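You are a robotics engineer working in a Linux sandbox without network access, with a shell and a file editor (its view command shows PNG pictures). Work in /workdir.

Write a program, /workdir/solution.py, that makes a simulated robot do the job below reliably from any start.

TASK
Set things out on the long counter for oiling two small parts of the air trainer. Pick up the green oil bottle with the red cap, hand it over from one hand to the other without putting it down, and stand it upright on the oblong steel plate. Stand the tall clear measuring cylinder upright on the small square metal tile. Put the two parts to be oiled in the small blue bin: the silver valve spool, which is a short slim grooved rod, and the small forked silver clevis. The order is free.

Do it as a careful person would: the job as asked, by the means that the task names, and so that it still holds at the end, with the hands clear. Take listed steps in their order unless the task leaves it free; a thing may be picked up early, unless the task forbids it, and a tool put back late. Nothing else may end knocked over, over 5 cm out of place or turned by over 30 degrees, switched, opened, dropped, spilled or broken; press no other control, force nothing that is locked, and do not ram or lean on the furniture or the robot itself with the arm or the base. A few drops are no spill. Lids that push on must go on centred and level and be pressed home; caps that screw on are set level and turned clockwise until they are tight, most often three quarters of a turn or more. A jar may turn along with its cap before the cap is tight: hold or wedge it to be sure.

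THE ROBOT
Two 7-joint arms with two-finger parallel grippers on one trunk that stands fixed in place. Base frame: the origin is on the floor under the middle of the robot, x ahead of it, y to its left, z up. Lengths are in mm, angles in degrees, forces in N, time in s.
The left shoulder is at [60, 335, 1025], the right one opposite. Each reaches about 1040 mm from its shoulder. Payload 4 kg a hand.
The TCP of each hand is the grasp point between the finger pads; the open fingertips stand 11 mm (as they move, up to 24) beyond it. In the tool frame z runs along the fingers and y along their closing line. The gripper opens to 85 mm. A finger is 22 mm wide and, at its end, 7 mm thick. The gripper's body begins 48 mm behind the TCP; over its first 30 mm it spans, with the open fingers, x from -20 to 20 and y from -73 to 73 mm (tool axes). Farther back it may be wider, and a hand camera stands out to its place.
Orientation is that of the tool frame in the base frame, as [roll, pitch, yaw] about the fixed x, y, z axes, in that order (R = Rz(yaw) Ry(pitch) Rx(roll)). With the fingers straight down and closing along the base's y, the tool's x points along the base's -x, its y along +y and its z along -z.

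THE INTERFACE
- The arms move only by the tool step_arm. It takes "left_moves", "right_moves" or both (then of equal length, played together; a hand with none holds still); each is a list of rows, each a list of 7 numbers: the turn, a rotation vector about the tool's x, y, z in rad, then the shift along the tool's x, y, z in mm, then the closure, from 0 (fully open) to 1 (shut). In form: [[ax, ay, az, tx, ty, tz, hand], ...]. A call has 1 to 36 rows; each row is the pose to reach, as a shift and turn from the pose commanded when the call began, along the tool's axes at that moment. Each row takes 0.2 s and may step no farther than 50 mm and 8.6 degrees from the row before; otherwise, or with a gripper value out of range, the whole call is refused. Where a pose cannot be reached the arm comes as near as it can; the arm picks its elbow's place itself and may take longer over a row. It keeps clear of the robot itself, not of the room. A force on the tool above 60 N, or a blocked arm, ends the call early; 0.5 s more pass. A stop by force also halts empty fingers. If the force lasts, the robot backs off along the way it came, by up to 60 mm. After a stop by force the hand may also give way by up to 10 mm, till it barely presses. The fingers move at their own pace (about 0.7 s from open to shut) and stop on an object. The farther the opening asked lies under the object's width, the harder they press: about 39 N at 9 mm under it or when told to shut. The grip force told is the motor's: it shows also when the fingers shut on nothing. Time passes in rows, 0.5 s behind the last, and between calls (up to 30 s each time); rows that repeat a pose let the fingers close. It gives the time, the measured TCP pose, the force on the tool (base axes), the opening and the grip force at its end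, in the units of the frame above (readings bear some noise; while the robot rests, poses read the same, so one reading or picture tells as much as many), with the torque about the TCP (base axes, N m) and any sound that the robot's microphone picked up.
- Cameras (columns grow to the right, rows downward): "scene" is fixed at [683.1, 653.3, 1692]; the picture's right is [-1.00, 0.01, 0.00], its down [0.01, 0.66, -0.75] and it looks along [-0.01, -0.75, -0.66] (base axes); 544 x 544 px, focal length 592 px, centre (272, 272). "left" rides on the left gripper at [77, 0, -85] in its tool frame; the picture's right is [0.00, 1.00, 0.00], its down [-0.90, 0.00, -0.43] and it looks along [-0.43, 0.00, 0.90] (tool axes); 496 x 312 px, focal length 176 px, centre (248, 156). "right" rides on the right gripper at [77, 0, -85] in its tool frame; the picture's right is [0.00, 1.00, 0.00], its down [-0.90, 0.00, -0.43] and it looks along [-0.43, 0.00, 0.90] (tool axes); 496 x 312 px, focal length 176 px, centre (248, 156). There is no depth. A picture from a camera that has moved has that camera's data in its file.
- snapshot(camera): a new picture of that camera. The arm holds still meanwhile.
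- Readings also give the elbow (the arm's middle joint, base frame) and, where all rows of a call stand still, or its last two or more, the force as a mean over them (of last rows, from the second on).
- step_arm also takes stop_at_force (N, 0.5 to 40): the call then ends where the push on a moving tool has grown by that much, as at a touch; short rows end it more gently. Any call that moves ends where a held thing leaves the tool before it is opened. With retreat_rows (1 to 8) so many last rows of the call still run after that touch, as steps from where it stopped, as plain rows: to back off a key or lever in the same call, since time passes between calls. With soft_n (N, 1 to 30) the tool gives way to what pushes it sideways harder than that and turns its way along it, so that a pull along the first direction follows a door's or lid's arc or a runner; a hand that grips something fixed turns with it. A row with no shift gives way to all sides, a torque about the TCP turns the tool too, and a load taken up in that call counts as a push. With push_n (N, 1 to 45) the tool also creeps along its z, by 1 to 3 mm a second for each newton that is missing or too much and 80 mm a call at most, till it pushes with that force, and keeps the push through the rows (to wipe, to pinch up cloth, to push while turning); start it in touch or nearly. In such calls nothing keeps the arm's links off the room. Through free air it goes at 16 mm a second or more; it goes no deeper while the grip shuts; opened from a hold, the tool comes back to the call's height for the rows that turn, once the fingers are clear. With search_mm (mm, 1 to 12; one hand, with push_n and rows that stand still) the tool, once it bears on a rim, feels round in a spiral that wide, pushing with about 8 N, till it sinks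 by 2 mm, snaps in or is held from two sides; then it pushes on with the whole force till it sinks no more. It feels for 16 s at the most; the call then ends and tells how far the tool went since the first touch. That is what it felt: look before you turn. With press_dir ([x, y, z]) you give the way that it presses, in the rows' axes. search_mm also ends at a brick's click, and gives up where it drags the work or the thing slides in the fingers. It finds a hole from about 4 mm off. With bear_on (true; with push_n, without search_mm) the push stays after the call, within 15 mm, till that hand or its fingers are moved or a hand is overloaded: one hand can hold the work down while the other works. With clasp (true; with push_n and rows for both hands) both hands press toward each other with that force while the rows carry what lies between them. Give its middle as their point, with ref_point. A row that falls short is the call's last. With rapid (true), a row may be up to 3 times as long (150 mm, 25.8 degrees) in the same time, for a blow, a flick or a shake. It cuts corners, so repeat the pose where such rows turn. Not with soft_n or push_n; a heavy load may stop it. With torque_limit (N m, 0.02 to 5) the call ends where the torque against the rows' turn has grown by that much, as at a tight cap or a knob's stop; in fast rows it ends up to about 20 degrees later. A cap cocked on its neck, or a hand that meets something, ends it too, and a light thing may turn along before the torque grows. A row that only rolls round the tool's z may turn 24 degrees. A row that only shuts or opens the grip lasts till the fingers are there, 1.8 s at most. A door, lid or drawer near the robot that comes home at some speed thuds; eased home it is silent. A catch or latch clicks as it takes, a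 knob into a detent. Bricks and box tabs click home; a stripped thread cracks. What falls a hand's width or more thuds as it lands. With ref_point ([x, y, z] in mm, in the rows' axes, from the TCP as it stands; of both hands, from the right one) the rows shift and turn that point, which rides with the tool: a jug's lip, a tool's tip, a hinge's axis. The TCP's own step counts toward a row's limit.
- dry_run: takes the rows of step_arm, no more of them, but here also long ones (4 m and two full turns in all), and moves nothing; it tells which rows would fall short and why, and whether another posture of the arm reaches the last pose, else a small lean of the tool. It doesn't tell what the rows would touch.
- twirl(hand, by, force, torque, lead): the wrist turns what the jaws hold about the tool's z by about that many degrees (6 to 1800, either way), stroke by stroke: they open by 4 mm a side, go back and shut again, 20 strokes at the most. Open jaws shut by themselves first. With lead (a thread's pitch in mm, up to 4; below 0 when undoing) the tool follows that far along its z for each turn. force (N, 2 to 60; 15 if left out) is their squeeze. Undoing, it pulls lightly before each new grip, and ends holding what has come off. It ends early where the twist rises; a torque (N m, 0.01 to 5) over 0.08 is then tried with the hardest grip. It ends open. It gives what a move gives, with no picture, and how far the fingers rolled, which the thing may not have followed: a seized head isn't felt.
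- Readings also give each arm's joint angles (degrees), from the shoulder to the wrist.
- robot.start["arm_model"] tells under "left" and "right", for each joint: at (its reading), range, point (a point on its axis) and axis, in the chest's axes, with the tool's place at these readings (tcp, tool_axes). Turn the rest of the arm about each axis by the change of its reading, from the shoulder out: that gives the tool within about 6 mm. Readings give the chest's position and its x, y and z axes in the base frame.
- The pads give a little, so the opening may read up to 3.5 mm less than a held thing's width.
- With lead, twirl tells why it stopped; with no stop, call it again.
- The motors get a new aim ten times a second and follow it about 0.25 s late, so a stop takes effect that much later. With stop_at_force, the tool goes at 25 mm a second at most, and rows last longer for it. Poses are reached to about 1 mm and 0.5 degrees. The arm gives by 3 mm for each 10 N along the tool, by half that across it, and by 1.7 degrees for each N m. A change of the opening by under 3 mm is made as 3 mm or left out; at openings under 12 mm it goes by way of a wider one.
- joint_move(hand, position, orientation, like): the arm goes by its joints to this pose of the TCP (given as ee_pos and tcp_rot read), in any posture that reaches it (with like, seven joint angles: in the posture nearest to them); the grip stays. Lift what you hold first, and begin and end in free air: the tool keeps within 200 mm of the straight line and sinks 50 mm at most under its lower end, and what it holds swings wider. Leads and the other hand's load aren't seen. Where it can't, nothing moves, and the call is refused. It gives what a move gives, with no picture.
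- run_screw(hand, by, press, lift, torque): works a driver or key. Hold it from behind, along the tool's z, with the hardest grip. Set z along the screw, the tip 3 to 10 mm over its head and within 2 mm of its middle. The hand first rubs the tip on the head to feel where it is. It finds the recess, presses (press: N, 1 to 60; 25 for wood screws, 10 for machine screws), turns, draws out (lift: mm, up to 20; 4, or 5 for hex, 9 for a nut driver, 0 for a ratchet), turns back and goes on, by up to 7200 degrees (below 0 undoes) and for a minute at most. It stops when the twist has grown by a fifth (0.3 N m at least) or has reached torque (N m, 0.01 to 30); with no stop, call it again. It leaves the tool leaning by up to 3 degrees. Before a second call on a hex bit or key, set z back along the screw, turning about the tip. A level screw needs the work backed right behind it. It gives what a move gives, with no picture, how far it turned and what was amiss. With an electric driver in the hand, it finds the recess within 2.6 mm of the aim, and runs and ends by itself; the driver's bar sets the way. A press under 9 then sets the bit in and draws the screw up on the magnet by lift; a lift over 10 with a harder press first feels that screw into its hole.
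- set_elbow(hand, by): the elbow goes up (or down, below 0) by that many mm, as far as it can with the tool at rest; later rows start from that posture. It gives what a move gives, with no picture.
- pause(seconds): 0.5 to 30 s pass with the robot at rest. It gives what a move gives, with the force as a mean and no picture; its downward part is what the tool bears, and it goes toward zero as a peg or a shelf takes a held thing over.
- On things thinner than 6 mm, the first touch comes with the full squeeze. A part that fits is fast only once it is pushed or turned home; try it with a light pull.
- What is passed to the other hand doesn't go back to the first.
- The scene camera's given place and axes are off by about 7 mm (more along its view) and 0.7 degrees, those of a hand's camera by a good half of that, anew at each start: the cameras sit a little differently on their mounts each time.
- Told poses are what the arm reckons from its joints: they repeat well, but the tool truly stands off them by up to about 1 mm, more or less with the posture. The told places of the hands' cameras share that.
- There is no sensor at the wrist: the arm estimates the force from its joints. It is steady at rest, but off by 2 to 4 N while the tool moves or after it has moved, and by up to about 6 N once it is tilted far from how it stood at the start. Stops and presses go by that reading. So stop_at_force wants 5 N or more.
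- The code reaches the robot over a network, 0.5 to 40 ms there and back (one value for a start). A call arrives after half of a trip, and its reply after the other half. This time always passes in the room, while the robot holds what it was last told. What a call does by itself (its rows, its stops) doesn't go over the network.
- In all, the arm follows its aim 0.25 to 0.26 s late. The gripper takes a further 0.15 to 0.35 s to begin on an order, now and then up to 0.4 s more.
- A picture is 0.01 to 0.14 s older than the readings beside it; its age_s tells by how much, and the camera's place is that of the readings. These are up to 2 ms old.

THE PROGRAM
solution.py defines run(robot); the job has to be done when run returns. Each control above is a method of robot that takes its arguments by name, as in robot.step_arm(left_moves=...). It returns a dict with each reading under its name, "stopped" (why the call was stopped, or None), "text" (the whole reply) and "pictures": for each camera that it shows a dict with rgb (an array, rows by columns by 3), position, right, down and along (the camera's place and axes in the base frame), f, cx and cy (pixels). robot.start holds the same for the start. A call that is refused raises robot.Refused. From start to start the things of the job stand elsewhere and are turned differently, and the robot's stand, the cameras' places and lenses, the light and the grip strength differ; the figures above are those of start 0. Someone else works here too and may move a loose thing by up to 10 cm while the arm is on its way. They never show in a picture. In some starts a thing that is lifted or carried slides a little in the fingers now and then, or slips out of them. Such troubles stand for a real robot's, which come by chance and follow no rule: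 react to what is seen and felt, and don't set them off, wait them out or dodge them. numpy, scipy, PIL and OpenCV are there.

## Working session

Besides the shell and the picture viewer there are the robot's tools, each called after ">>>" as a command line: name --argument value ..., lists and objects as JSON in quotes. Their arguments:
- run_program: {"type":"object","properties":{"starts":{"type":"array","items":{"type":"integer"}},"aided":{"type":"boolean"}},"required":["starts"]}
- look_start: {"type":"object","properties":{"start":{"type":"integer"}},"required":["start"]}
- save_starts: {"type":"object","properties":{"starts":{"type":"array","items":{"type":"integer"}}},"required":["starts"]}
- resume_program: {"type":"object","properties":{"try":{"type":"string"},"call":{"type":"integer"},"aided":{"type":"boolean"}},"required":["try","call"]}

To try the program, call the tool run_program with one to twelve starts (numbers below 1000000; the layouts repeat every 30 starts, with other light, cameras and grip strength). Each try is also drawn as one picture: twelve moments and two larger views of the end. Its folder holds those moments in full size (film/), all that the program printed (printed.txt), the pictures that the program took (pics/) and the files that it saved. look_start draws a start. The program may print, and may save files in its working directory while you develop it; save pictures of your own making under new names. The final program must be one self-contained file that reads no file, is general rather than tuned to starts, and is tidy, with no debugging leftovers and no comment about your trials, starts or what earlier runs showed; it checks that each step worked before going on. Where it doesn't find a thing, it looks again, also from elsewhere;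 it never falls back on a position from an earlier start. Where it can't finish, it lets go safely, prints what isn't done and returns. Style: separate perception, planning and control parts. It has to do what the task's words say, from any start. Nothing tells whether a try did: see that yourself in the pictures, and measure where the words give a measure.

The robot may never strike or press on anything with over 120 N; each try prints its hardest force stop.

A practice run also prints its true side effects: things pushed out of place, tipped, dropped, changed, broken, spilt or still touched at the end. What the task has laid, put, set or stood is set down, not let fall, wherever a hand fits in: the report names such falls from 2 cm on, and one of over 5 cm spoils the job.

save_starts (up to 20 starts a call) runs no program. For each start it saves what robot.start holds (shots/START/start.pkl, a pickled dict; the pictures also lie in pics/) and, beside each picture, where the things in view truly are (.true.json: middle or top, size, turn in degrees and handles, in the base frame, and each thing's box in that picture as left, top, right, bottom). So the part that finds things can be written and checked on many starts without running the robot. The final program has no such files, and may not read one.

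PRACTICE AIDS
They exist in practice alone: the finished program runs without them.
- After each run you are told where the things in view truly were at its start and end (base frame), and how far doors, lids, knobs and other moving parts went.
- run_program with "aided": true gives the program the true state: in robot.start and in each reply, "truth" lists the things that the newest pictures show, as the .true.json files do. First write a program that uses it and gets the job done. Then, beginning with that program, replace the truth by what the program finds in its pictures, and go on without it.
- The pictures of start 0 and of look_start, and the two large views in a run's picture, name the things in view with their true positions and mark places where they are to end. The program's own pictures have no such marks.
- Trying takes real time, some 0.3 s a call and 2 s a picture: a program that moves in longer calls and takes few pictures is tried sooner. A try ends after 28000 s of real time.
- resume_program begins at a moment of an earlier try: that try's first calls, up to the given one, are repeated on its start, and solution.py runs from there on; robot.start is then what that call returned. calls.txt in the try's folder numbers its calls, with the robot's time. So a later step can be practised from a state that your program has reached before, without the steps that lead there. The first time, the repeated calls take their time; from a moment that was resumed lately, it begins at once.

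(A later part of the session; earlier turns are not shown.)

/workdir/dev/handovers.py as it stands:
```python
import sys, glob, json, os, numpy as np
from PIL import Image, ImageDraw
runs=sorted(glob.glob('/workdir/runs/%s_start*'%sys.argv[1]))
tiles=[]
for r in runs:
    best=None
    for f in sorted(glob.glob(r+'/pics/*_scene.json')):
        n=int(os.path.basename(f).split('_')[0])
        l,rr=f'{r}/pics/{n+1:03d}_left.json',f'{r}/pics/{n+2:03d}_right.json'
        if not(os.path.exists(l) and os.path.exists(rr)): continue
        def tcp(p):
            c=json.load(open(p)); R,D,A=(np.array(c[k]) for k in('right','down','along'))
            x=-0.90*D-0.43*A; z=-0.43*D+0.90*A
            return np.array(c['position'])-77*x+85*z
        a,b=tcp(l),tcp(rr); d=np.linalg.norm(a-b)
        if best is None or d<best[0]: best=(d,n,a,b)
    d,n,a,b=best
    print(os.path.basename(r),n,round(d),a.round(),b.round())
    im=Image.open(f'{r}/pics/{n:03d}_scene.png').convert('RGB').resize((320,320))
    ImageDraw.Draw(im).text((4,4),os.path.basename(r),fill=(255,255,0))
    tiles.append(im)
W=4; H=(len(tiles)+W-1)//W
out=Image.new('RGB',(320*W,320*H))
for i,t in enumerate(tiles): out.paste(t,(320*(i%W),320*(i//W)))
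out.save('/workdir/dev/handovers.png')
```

View /workdir/dev/handovers.png

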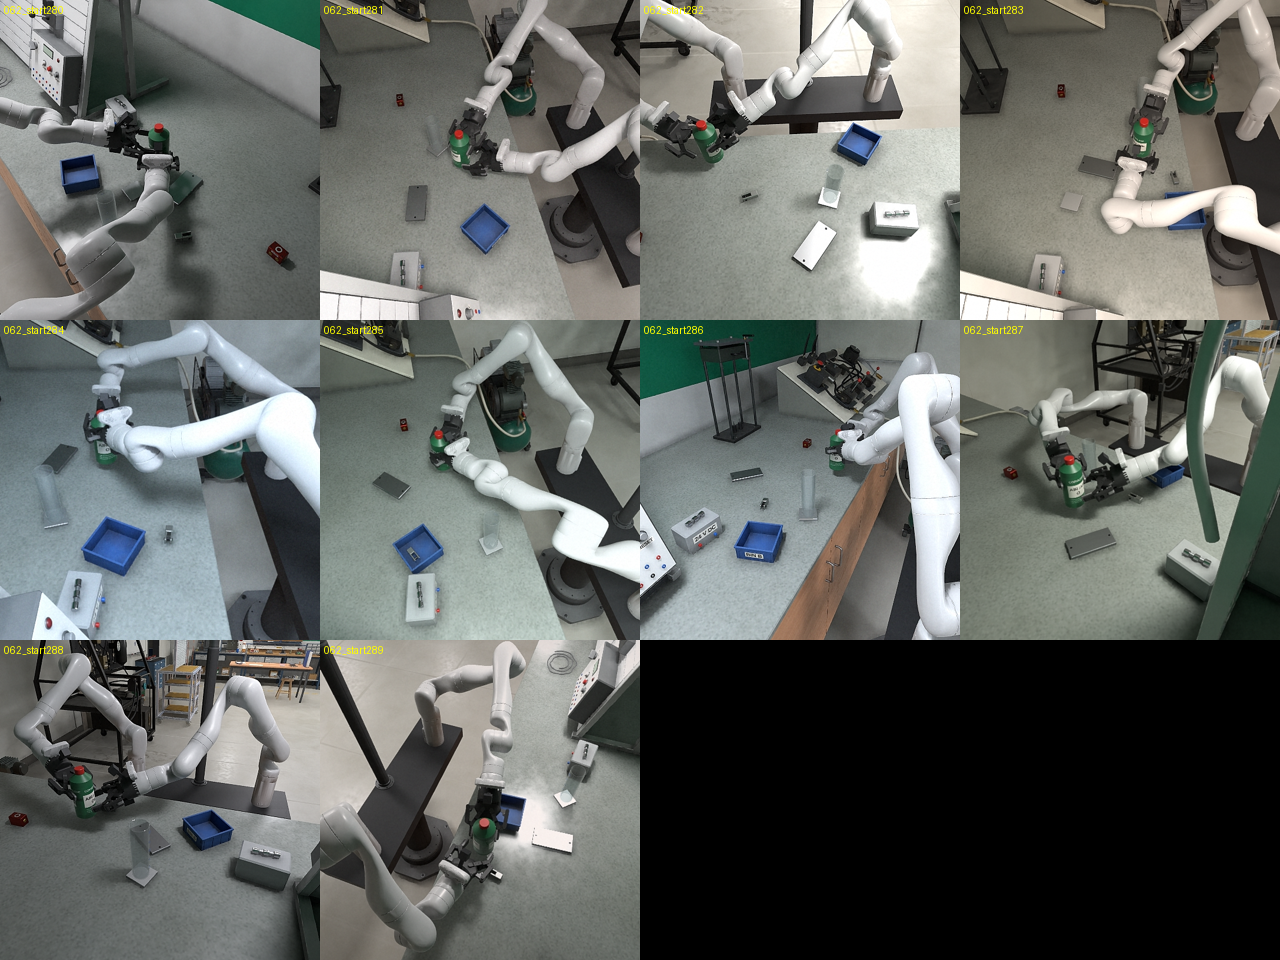

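>>> run_program --starts '[290,291,292,293,294,295,296,297,298,299]' --aided false

```text
start 290: the program ran to its end; ended at 327 s after 307 calls; force stops 0; side effects: none; picture: runs/063_start290/film.png
truly, at the start (base frame, mm): air tool oil can middle [718.0, -565.0, 985.0], turned 84.0 degrees; steel slide plate middle [828.0, -169.0, 906.0], turned 120.0 degrees; measuring cylinder middle [582.0, -346.0, 985.0], turned 100.0 degrees; polished metal tile middle [759.0, -33.0, 904.0], turned -68.0 degrees; valve spool middle [879.0, 320.0, 983.0], turned -90.0 degrees; bin blue top [521.0, 44.0, 903.0], turned -161.0 degrees; rod clevis middle [720.0, -236.0, 910.0], turned 65.0 degrees; parts bin middle [521.0, 44.0, 925.0], turned -161.0 degrees
truly, at the end (base frame, mm): air tool oil can middle [823.0, -160.0, 997.0], turned -158.0 degrees; steel slide plate middle [828.0, -169.0, 906.0], turned 120.0 degrees; measuring cylinder middle [760.0, -32.0, 994.0], turned 103.0 degrees; polished metal tile middle [759.0, -33.0, 904.0], turned -68.0 degrees; valve spool middle [496.0, 36.0, 911.0], turned -72.0 degrees; bin blue top [521.0, 44.0, 903.0], turned -161.0 degrees; rod clevis middle [533.0, 52.0, 913.0], turned 63.0 degrees; counter reset button middle [753.0, 470.0, 1108.0], slid to -0.0 (shut 0.0, open 5.0); relay box stop button middle [753.0, 525.0, 1108.0], slid to -0.0 (shut 0.0, open 5.0)
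truly, parts that move: counter reset button slides from 0 (shut) to 5 (open) mm: -0 at the start, -0 to -0 on the way, -0 at the end; relay box stop button slides from 0 (shut) to 5 (open) mm: -0 at the start, -0 to -0 on the way, -0 at the end; relay box start button slides from 0 (shut) to 5 (open) mm: -0 at the start, -0 to -0 on the way, -0 at the end; relay box power switch turns from 0 (shut) to 90 (open) degrees: 0 at the start, 0 to 0 on the way, 0 at the end

start 291: the program ran to its end; ended at 504 s after 428 calls; force stops 0; side effects: none; picture: runs/063_start291/film.png
truly, at the start (base frame, mm): air tool oil can middle [690.0, -450.0, 985.0], turned 32.0 degrees; steel slide plate middle [773.0, -266.0, 906.0], turned -122.0 degrees; measuring cylinder middle [645.0, -94.0, 985.0], turned -17.0 degrees; polished metal tile middle [660.0, 105.0, 904.0], turned 178.0 degrees; valve spool middle [780.0, 236.0, 983.0], turned -90.0 degrees; bin blue top [525.0, 191.0, 903.0], turned -4.0 degrees; rod clevis middle [516.0, -325.0, 910.0], turned -26.0 degrees; parts bin middle [525.0, 191.0, 925.0], turned -4.0 degrees; power supply box middle [776.0, 236.0, 937.0], turned -98.0 degrees; counter reset button middle [703.0, 470.0, 1108.0], slid to -0.0 (shut 0.0, open 5.0)
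truly, at the end (base frame, mm): air tool oil can middle [777.0, -256.0, 997.0], turned 126.0 degrees; steel slide plate middle [773.0, -266.0, 906.0], turned -122.0 degrees; measuring cylinder middle [660.0, 105.0, 994.0], turned 2.0 degrees; polished metal tile middle [660.0, 105.0, 904.0], turned 178.0 degrees; valve spool middle [543.0, 214.0, 911.0], turned -50.0 degrees; bin blue top [527.0, 204.0, 903.0], turned -6.0 degrees; rod clevis middle [515.0, 192.0, 913.0], turned -51.0 degrees; counter reset button middle [703.0, 470.0, 1108.0], slid to -0.0 (shut 0.0, open 5.0); relay box stop button middle [703.0, 525.0, 1108.0], slid to -0.0 (shut 0.0, open 5.0); parts bin middle [527.0, 204.0, 925.0], turned -6.0 degrees; relay box start button middle [703.0, 580.0, 1108.0], slid to -0.0 (shut 0.0, open 5.0)
truly, parts that move: counter reset button slides from 0 (shut) to 5 (open) mm: -0 at the start, -0 to -0 on the way, -0 at the end; relay box stop button slides from 0 (shut) to 5 (open) mm: -0 at the start, -0 to -0 on the way, -0 at the end; relay box start button slides from 0 (shut) to 5 (open) mm: -0 at the start, -0 to -0 on the way, -0 at the end; fourth cupboard right door turns from 0 (shut) to 100 (open) degrees: 0 at the start, 0 to 0 on the way, 0 at the end; fourth cupboard left door turns from 0 (shut) to 100 (open) degrees: 0 at the start, 0 to 0 on the way, 0 at the end; relay box power switch turns from 0 (shut) to 90 (open) degrees: 0 at the start, 0 to 0 on the way, 0 at the end
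Planning anew: the clevis isn't where it was.
Planning anew: the bin has moved, so the clevis may hang lower than reckoned.
Planning anew: the right hand has no hold of the clevis.

start 292: the program ran to its end; ended at 385 s after 349 calls; force stops 0; side effects: none; picture: runs/063_start292/film.png
truly, at the start (base frame, mm): air tool oil can middle [595.0, -648.0, 985.0], turned -13.0 degrees; steel slide plate middle [695.0, -383.0, 906.0], turned -115.0 degrees; measuring cylinder middle [649.0, -89.0, 985.0], turned -69.0 degrees; polished metal tile middle [661.0, -249.0, 904.0], turned -22.0 degrees; valve spool middle [780.0, 196.0, 983.0], turned -90.0 degrees; bin blue top [480.0, -53.0, 903.0], turned 8.0 degrees; rod clevis middle [582.0, -153.0, 910.0], turned -104.0 degrees; parts bin middle [480.0, -53.0, 925.0], turned 8.0 degrees; valve body middle [780.0, -604.0, 917.0], turned -90.0 degrees
truly, at the end (base frame, mm): air tool oil can middle [696.0, -382.0, 997.0], turned 20.0 degrees; steel slide plate middle [695.0, -383.0, 906.0], turned -115.0 degrees; measuring cylinder middle [662.0, -249.0, 994.0], turned -77.0 degrees; polished metal tile middle [661.0, -249.0, 904.0], turned -22.0 degrees; valve spool middle [451.0, -57.0, 911.0], turned -82.0 degrees; bin blue top [480.0, -53.0, 903.0], turned 8.0 degrees; rod clevis middle [494.0, -48.0, 913.0], turned -127.0 degrees; counter reset button middle [703.0, 420.0, 1108.0], slid to -0.0 (shut 0.0, open 5.0); relay box stop button middle [703.0, 475.0, 1108.0], slid to -0.0 (shut 0.0, open 5.0); relay box start button middle [703.0, 530.0, 1108.0], slid to -0.0 (shut 0.0, open 5.0); relay box power switch middle [709.0, 610.0, 1148.0], turned to 0.0 degrees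 (shut 0.0, open 90.0)
truly, parts that move: counter reset button slides from 0 (shut) to 5 (open) mm: -0 at the start, -0 to -0 on the way, -0 at the end; relay box power switch turns from 0 (shut) to 90 (open) degrees: 0 at the start, 0 to 0 on the way, 0 at the end; relay box stop button slides from 0 (shut) to 5 (open) mm: -0 at the start, -0 to -0 on the way, -0 at the end; relay box start button slides from 0 (shut) to 5 (open) mm: -0 at the start, -0 to -0 on the way, -0 at the end

start 293: the program ran to its end; ended at 315 s after 275 calls; force stops 0; side effects: none; picture: runs/063_start293/film.png
truly, at the start (base frame, mm): air tool oil can middle [809.0, -312.0, 985.0], turned -20.0 degrees; steel slide plate middle [691.0, -91.0, 906.0], turned 47.0 degrees; measuring cylinder middle [562.0, -178.0, 985.0], turned -34.0 degrees; polished metal tile middle [687.0, 201.0, 904.0], turned -14.0 degrees; valve spool middle [746.0, 370.0, 983.0], turned -90.0 degrees; bin blue top [480.0, 155.0, 903.0], turned 57.0 degrees; rod clevis middle [643.0, 94.0, 910.0], turned -130.0 degrees; parts bin middle [480.0, 155.0, 925.0], turned 57.0 degrees; power supply box middle [742.0, 370.0, 937.0], turned -98.0 degrees; counter reset button middle [703.0, 520.0, 1108.0], slid to -0.0 (shut 0.0, open 5.0)
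truly, at the end (base frame, mm): air tool oil can middle [692.0, -91.0, 997.0], turned 45.0 degrees; steel slide plate middle [691.0, -91.0, 906.0], turned 47.0 degrees; measuring cylinder middle [686.0, 201.0, 994.0], turned -30.0 degrees; polished metal tile middle [687.0, 201.0, 904.0], turned -14.0 degrees; valve spool middle [469.0, 136.0, 911.0], turned -32.0 degrees; bin blue top [480.0, 155.0, 903.0], turned 57.0 degrees; rod clevis middle [494.0, 166.0, 913.0], turned -168.0 degrees; counter reset button middle [703.0, 520.0, 1108.0], slid to -0.0 (shut 0.0, open 5.0); parts bin middle [480.0, 155.0, 925.0], turned 57.0 degrees; relay box stop button middle [703.0, 575.0, 1108.0], slid to -0.0 (shut 0.0, open 5.0); relay box start button middle [703.0, 630.0, 1108.0], slid to -0.0 (shut 0.0, open 5.0)
truly, parts that move: counter reset button slides from 0 (shut) to 5 (open) mm: -0 at the start, -0 to -0 on the way, -0 at the end; relay box stop button slides from 0 (shut) to 5 (open) mm: -0 at the start, -0 to -0 on the way, -0 at the end; relay box start button slides from 0 (shut) to 5 (open) mm: -0 at the start, -0 to -0 on the way, -0 at the end; fourth cupboard left door turns from 0 (shut) to 100 (open) degrees: 0 at the start, 0 to 0 on the way, 0 at the end

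start 294: the program ran to its end; ended at 317 s after 286 calls; force stops 0; side effects: none; picture: runs/063_start294/film.png
truly, at the start (base frame, mm): air tool oil can middle [545.0, -267.0, 985.0], turned 179.0 degrees; steel slide plate middle [881.0, -305.0, 906.0], turned 37.0 degrees; measuring cylinder middle [715.0, -135.0, 985.0], turned 45.0 degrees; polished metal tile middle [888.0, 131.0, 904.0], turned -5.0 degrees; valve spool middle [839.0, 370.0, 983.0], turned -90.0 degrees; bin blue top [671.0, 165.0, 903.0], turned -92.0 degrees; rod clevis middle [476.0, -184.0, 910.0], turned -40.0 degrees; parts bin middle [671.0, 165.0, 925.0], turned -92.0 degrees
truly, at the end (base frame, mm): air tool oil can middle [880.0, -305.0, 997.0], turned 103.0 degrees; steel slide plate middle [881.0, -305.0, 906.0], turned 37.0 degrees; measuring cylinder middle [888.0, 131.0, 994.0], turned 44.0 degrees; polished metal tile middle [888.0, 131.0, 904.0], turned -5.0 degrees; valve spool middle [669.0, 181.0, 911.0], turned -4.0 degrees; bin blue top [671.0, 165.0, 903.0], turned -92.0 degrees; rod clevis middle [673.0, 148.0, 913.0], turned -48.0 degrees; counter reset button middle [703.0, 520.0, 1108.0], slid to -0.0 (shut 0.0, open 5.0); relay box stop button middle [703.0, 575.0, 1108.0], slid to -0.0 (shut 0.0, open 5.0); relay box start button middle [703.0, 630.0, 1108.0], slid to -0.0 (shut 0.0, open 5.0)
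truly, parts that move: counter reset button slides from 0 (shut) to 5 (open) mm: -0 at the start, -0 to -0 on the way, -0 at the end; relay box stop button slides from 0 (shut) to 5 (open) mm: -0 at the start, -0 to -0 on the way, -0 at the end; relay box start button slides from 0 (shut) to 5 (open) mm: -0 at the start, -0 to -0 on the way, -0 at the end; air motor lever turns from -28 (shut) to 28 (open) degrees: 0 at the start, 0 to 0 on the way, 0 at the end; shock absorber rod slides from 0 (shut) to 23 (open) mm: -0 at the start, -0 to -0 on the way, -0 at the end; relay box power switch turns from 0 (shut) to 90 (open) degrees: 0 at the start, 0 to 0 on the way, 0 at the end; fourth cupboard right door turns from 0 (shut) to 100 (open) degrees: 0 at the start, 0 to 0 on the way, 0 at the end; air trainer valve lever turns from -28 (shut) to 28 (open) degrees: -28 at the start, -28 to -28 on the way, -28 at the end

start 295: the program ran to its end; ended at 350 s after 335 calls; force stops 0; side effects: none; picture: runs/063_start295/film.png
truly, at the start (base frame, mm): air tool oil can middle [534.0, -395.0, 985.0], turned 69.0 degrees; steel slide plate middle [886.0, -221.0, 906.0], turned -129.0 degrees; measuring cylinder middle [583.0, -234.0, 985.0], turned 15.0 degrees; polished metal tile middle [855.0, -49.0, 904.0], turned -98.0 degrees; valve spool middle [875.0, 270.0, 983.0], turned -90.0 degrees; bin blue top [482.0, -80.0, 903.0], turned 71.0 degrees; rod clevis middle [700.0, -21.0, 910.0], turned -58.0 degrees; parts bin middle [482.0, -80.0, 925.0], turned 71.0 degrees
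truly, at the end (base frame, mm): air tool oil can middle [885.0, -219.0, 997.0], turned 8.0 degrees; steel slide plate middle [886.0, -221.0, 906.0], turned -129.0 degrees; measuring cylinder middle [854.0, -47.0, 994.0], turned 17.0 degrees; polished metal tile middle [855.0, -49.0, 904.0], turned -98.0 degrees; valve spool middle [489.0, -56.0, 911.0], turned -19.0 degrees; bin blue top [482.0, -80.0, 903.0], turned 71.0 degrees; rod clevis middle [478.0, -98.0, 913.0], turned -64.0 degrees; relay box stop button middle [703.0, 475.0, 1108.0], slid to -0.0 (shut 0.0, open 5.0); relay box start button middle [703.0, 530.0, 1108.0], slid to -0.0 (shut 0.0, open 5.0); relay box power switch middle [709.0, 610.0, 1148.0], turned to 0.0 degrees (shut 0.0, open 90.0)
truly, parts that move: counter reset button slides from 0 (shut) to 5 (open) mm: -0 at the start, -0 to -0 on the way, -0 at the end; relay box stop button slides from 0 (shut) to 5 (open) mm: -0 at the start, -0 to -0 on the way, -0 at the end; relay box start button slides from 0 (shut) to 5 (open) mm: -0 at the start, -0 to -0 on the way, -0 at the end; relay box power switch turns from 0 (shut) to 90 (open) degrees: 0 at the start, 0 to 0 on the way, 0 at the end
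Planning anew: the load has slid too far in the left hand.

start 296: the program ran to its end; ended at 355 s after 326 calls; force stops 0; side effects: none; picture: runs/063_start296/film.png
truly, at the start (base frame, mm): air tool oil can middle [627.0, -597.0, 985.0], turned -46.0 degrees; steel slide plate middle [689.0, -300.0, 906.0], turned 63.0 degrees; measuring cylinder middle [552.0, -145.0, 985.0], turned -134.0 degrees; polished metal tile middle [774.0, 37.0, 904.0], turned 89.0 degrees; valve spool middle [907.0, 270.0, 983.0], turned -90.0 degrees; bin blue top [648.0, 16.0, 903.0], turned 98.0 degrees; rod clevis middle [455.0, -79.0, 910.0], turned 52.0 degrees; parts bin middle [648.0, 16.0, 925.0], turned 98.0 degrees; counter reset button middle [703.0, 420.0, 1108.0], slid to -0.0 (shut 0.0, open 5.0)
truly, at the end (base frame, mm): air tool oil can middle [689.0, -299.0, 997.0], turned 124.0 degrees; steel slide plate middle [689.0, -300.0, 906.0], turned 63.0 degrees; measuring cylinder middle [775.0, 36.0, 994.0], turned -112.0 degrees; polished metal tile middle [774.0, 37.0, 904.0], turned 89.0 degrees; valve spool middle [628.0, 10.0, 911.0], turned -82.0 degrees; bin blue top [648.0, 15.0, 903.0], turned 99.0 degrees; rod clevis middle [663.0, 20.0, 913.0], turned 54.0 degrees; counter reset button middle [703.0, 420.0, 1108.0], slid to -0.0 (shut 0.0, open 5.0); relay box stop button middle [703.0, 475.0, 1108.0], slid to -0.0 (shut 0.0, open 5.0); relay box start button middle [703.0, 530.0, 1108.0], slid to -0.0 (shut 0.0, open 5.0); relay box power switch middle [709.0, 610.0, 1148.0], turned to 0.0 degrees (shut 0.0, open 90.0)
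truly, parts that move: counter reset button slides from 0 (shut) to 5 (open) mm: -0 at the start, -0 to -0 on the way, -0 at the end; relay box power switch turns from 0 (shut) to 90 (open) degrees: 0 at the start, 0 to 0 on the way, 0 at the end; relay box stop button slides from 0 (shut) to 5 (open) mm: -0 at the start, -0 to -0 on the way, -0 at the end; relay box start button slides from 0 (shut) to 5 (open) mm: -0 at the start, -0 to -0 on the way, -0 at the end; air trainer valve lever turns from -28 (shut) to 28 (open) degrees: -28 at the start, -28 to -28 on the way, -28 at the end

start 297: the program ran to its end; ended at 320 s after 305 calls; force stops 0; side effects: none; picture: runs/063_start297/film.png
truly, at the start (base frame, mm): air tool oil can middle [504.0, -423.0, 985.0], turned 121.0 degrees; steel slide plate middle [779.0, -100.0, 906.0], turned 66.0 degrees; measuring cylinder middle [543.0, -306.0, 985.0], turned -50.0 degrees; polished metal tile middle [751.0, 43.0, 904.0], turned 103.0 degrees; valve spool middle [691.0, 320.0, 983.0], turned -90.0 degrees; bin blue top [489.0, 184.0, 903.0], turned 108.0 degrees; rod clevis middle [535.0, -12.0, 910.0], turned 72.0 degrees; parts bin middle [489.0, 184.0, 925.0], turned 108.0 degrees; power supply box middle [687.0, 320.0, 937.0], turned -98.0 degrees
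truly, at the end (base frame, mm): air tool oil can middle [779.0, -99.0, 997.0], turned -173.0 degrees; steel slide plate middle [779.0, -100.0, 906.0], turned 66.0 degrees; measuring cylinder middle [751.0, 44.0, 994.0], turned -51.0 degrees; polished metal tile middle [751.0, 43.0, 904.0], turned 103.0 degrees; valve spool middle [494.0, 165.0, 911.0], turned -164.0 degrees; bin blue top [489.0, 184.0, 903.0], turned 108.0 degrees; rod clevis middle [487.0, 198.0, 913.0], turned 61.0 degrees; counter reset button middle [703.0, 470.0, 1108.0], slid to -0.0 (shut 0.0, open 5.0); parts bin middle [489.0, 184.0, 925.0], turned 108.0 degrees; relay box stop button middle [703.0, 525.0, 1108.0], slid to -0.0 (shut 0.0, open 5.0); relay box start button middle [703.0, 580.0, 1108.0], slid to -0.0 (shut 0.0, open 5.0); power supply box middle [687.0, 320.0, 937.0], turned -98.0 degrees
truly, parts that move: counter reset button slides from 0 (shut) to 5 (open) mm: -0 at the start, -0 to -0 on the way, -0 at the end; relay box stop button slides from 0 (shut) to 5 (open) mm: -0 at the start, -0 to -0 on the way, -0 at the end; relay box start button slides from 0 (shut) to 5 (open) mm: -0 at the start, -0 to -0 on the way, -0 at the end; fourth cupboard left door turns from 0 (shut) to 100 (open) degrees: 0 at the start, 0 to 0 on the way, 0 at the end

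start 298: the program ran to its end; ended at 338 s after 310 calls; force stops 0; side effects: none; picture: runs/063_start298/film.png
truly, at the start (base frame, mm): air tool oil can middle [534.0, -459.0, 985.0], turned 13.0 degrees; steel slide plate middle [882.0, -409.0, 906.0], turned -3.0 degrees; measuring cylinder middle [482.0, -235.0, 985.0], turned -150.0 degrees; polished metal tile middle [613.0, -229.0, 904.0], turned 77.0 degrees; valve spool middle [780.0, 198.0, 983.0], turned -90.0 degrees; bin blue top [465.0, 174.0, 903.0], turned -120.0 degrees; rod clevis middle [617.0, -353.0, 910.0], turned -86.0 degrees; parts bin middle [465.0, 174.0, 925.0], turned -120.0 degrees
truly, at the end (base frame, mm): air tool oil can middle [884.0, -408.0, 997.0], turned -76.0 degrees; steel slide plate middle [882.0, -409.0, 906.0], turned -3.0 degrees; measuring cylinder middle [615.0, -228.0, 994.0], turned -143.0 degrees; polished metal tile middle [613.0, -229.0, 904.0], turned 77.0 degrees; valve spool middle [453.0, 146.0, 911.0], turned -29.0 degrees; bin blue top [465.0, 174.0, 903.0], turned -120.0 degrees; rod clevis middle [471.0, 192.0, 913.0], turned -75.0 degrees; parts bin middle [465.0, 174.0, 925.0], turned -120.0 degrees; relay box stop button middle [703.0, 525.0, 1108.0], slid to -0.0 (shut 0.0, open 5.0); relay box start button middle [703.0, 580.0, 1108.0], slid to -0.0 (shut 0.0, open 5.0)
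truly, parts that move: counter reset button slides from 0 (shut) to 5 (open) mm: -0 at the start, -0 to -0 on the way, -0 at the end; relay box stop button slides from 0 (shut) to 5 (open) mm: -0 at the start, -0 to -0 on the way, -0 at the end; relay box start button slides from 0 (shut) to 5 (open) mm: -0 at the start, -0 to -0 on the way, -0 at the end; fourth cupboard left door turns from 0 (shut) to 100 (open) degrees: 0 at the start, 0 to 0 on the way, 0 at the end; air motor lever turns from -28 (shut) to 28 (open) degrees: 0 at the start, 0 to 0 on the way, 0 at the end

start 299: the program ran to its end; ended at 337 s after 312 calls; force stops 0; side effects: none; picture: runs/063_start299/film.png
truly, at the start (base frame, mm): air tool oil can middle [483.0, -514.0, 985.0], turned -38.0 degrees; steel slide plate middle [659.0, -230.0, 906.0], turned 52.0 degrees; measuring cylinder middle [527.0, -214.0, 985.0], turned -69.0 degrees; polished metal tile middle [693.0, 114.0, 904.0], turned 134.0 degrees; valve spool middle [672.0, 270.0, 983.0], turned -90.0 degrees; bin blue top [494.0, 171.0, 903.0], turned 53.0 degrees; rod clevis middle [487.0, -83.0, 910.0], turned 75.0 degrees; parts bin middle [494.0, 171.0, 925.0], turned 53.0 degrees; power supply box middle [668.0, 271.0, 937.0], turned -98.0 degrees
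truly, at the end (base frame, mm): air tool oil can middle [660.0, -228.0, 997.0], turned 173.0 degrees; steel slide plate middle [659.0, -230.0, 906.0], turned 52.0 degrees; measuring cylinder middle [694.0, 115.0, 994.0], turned -39.0 degrees; polished metal tile middle [693.0, 114.0, 904.0], turned 134.0 degrees; valve spool middle [502.0, 168.0, 911.0], turned -83.0 degrees; bin blue top [494.0, 171.0, 903.0], turned 53.0 degrees; rod clevis middle [478.0, 168.0, 913.0], turned 98.0 degrees; relay box stop button middle [703.0, 475.0, 1108.0], slid to -0.0 (shut 0.0, open 5.0); relay box start button middle [703.0, 530.0, 1108.0], slid to -0.0 (shut 0.0, open 5.0); parts bin middle [494.0, 171.0, 925.0], turned 53.0 degrees; relay box power switch middle [709.0, 610.0, 1148.0], turned to 0.0 degrees (shut 0.0, open 90.0); power supply box middle [668.0, 271.0, 937.0], turned -98.0 degrees; valve body middle [672.0, -530.0, 917.0], turned -90.0 degrees
truly, parts that move: counter reset button slides from 0 (shut) to 5 (open) mm: -0 at the start, -0 to -0 on the way, -0 at the end; relay box stop button slides from 0 (shut) to 5 (open) mm: -0 at the start, -0 to -0 on the way, -0 at the end; relay box start button slides from 0 (shut) to 5 (open) mm: -0 at the start, -0 to -0 on the way, -0 at the end; relay box power switch turns from 0 (shut) to 90 (open) degrees: 0 at the start, 0 to 0 on the way, 0 at the end; fourth cupboard left door turns from 0 (shut) to 100 (open) degrees: 0 at the start, 0 to 0 on the way, 0 at the end
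```

```bash
cd /workdir/dev; export OMP_NUM_THREADS=1 OPENBLAS_NUM_THREADS=1; python3 handovers.py 063
```

```text
063_start290 98 52 [703. -88. 998.] [ 700. -120. 1039.]
063_start291 136 75 [ 619. -277. 1053.] [ 640. -302.  985.]
063_start292 129 53 [ 580. -360. 1036.] [ 565. -391.  997.]
063_start293 76 55 [ 733. -159.  996.] [ 759. -180. 1039.]
063_start294 72 54 [ 639. -298. 1038.] [ 623. -329.  996.]
063_start295 226 54 [ 579. -359. 1039.] [ 565. -391.  997.]
063_start296 145 51 [ 582. -267.  999.] [ 579. -300. 1039.]
063_start297 92 55 [ 693. -207.  996.] [ 700. -242. 1038.]
063_start298 194 84 [ 520. -418. 1072.] [ 515. -453.  996.]
063_start299 148 55 [ 580. -326.  995.] [ 580. -360. 1039.]
```

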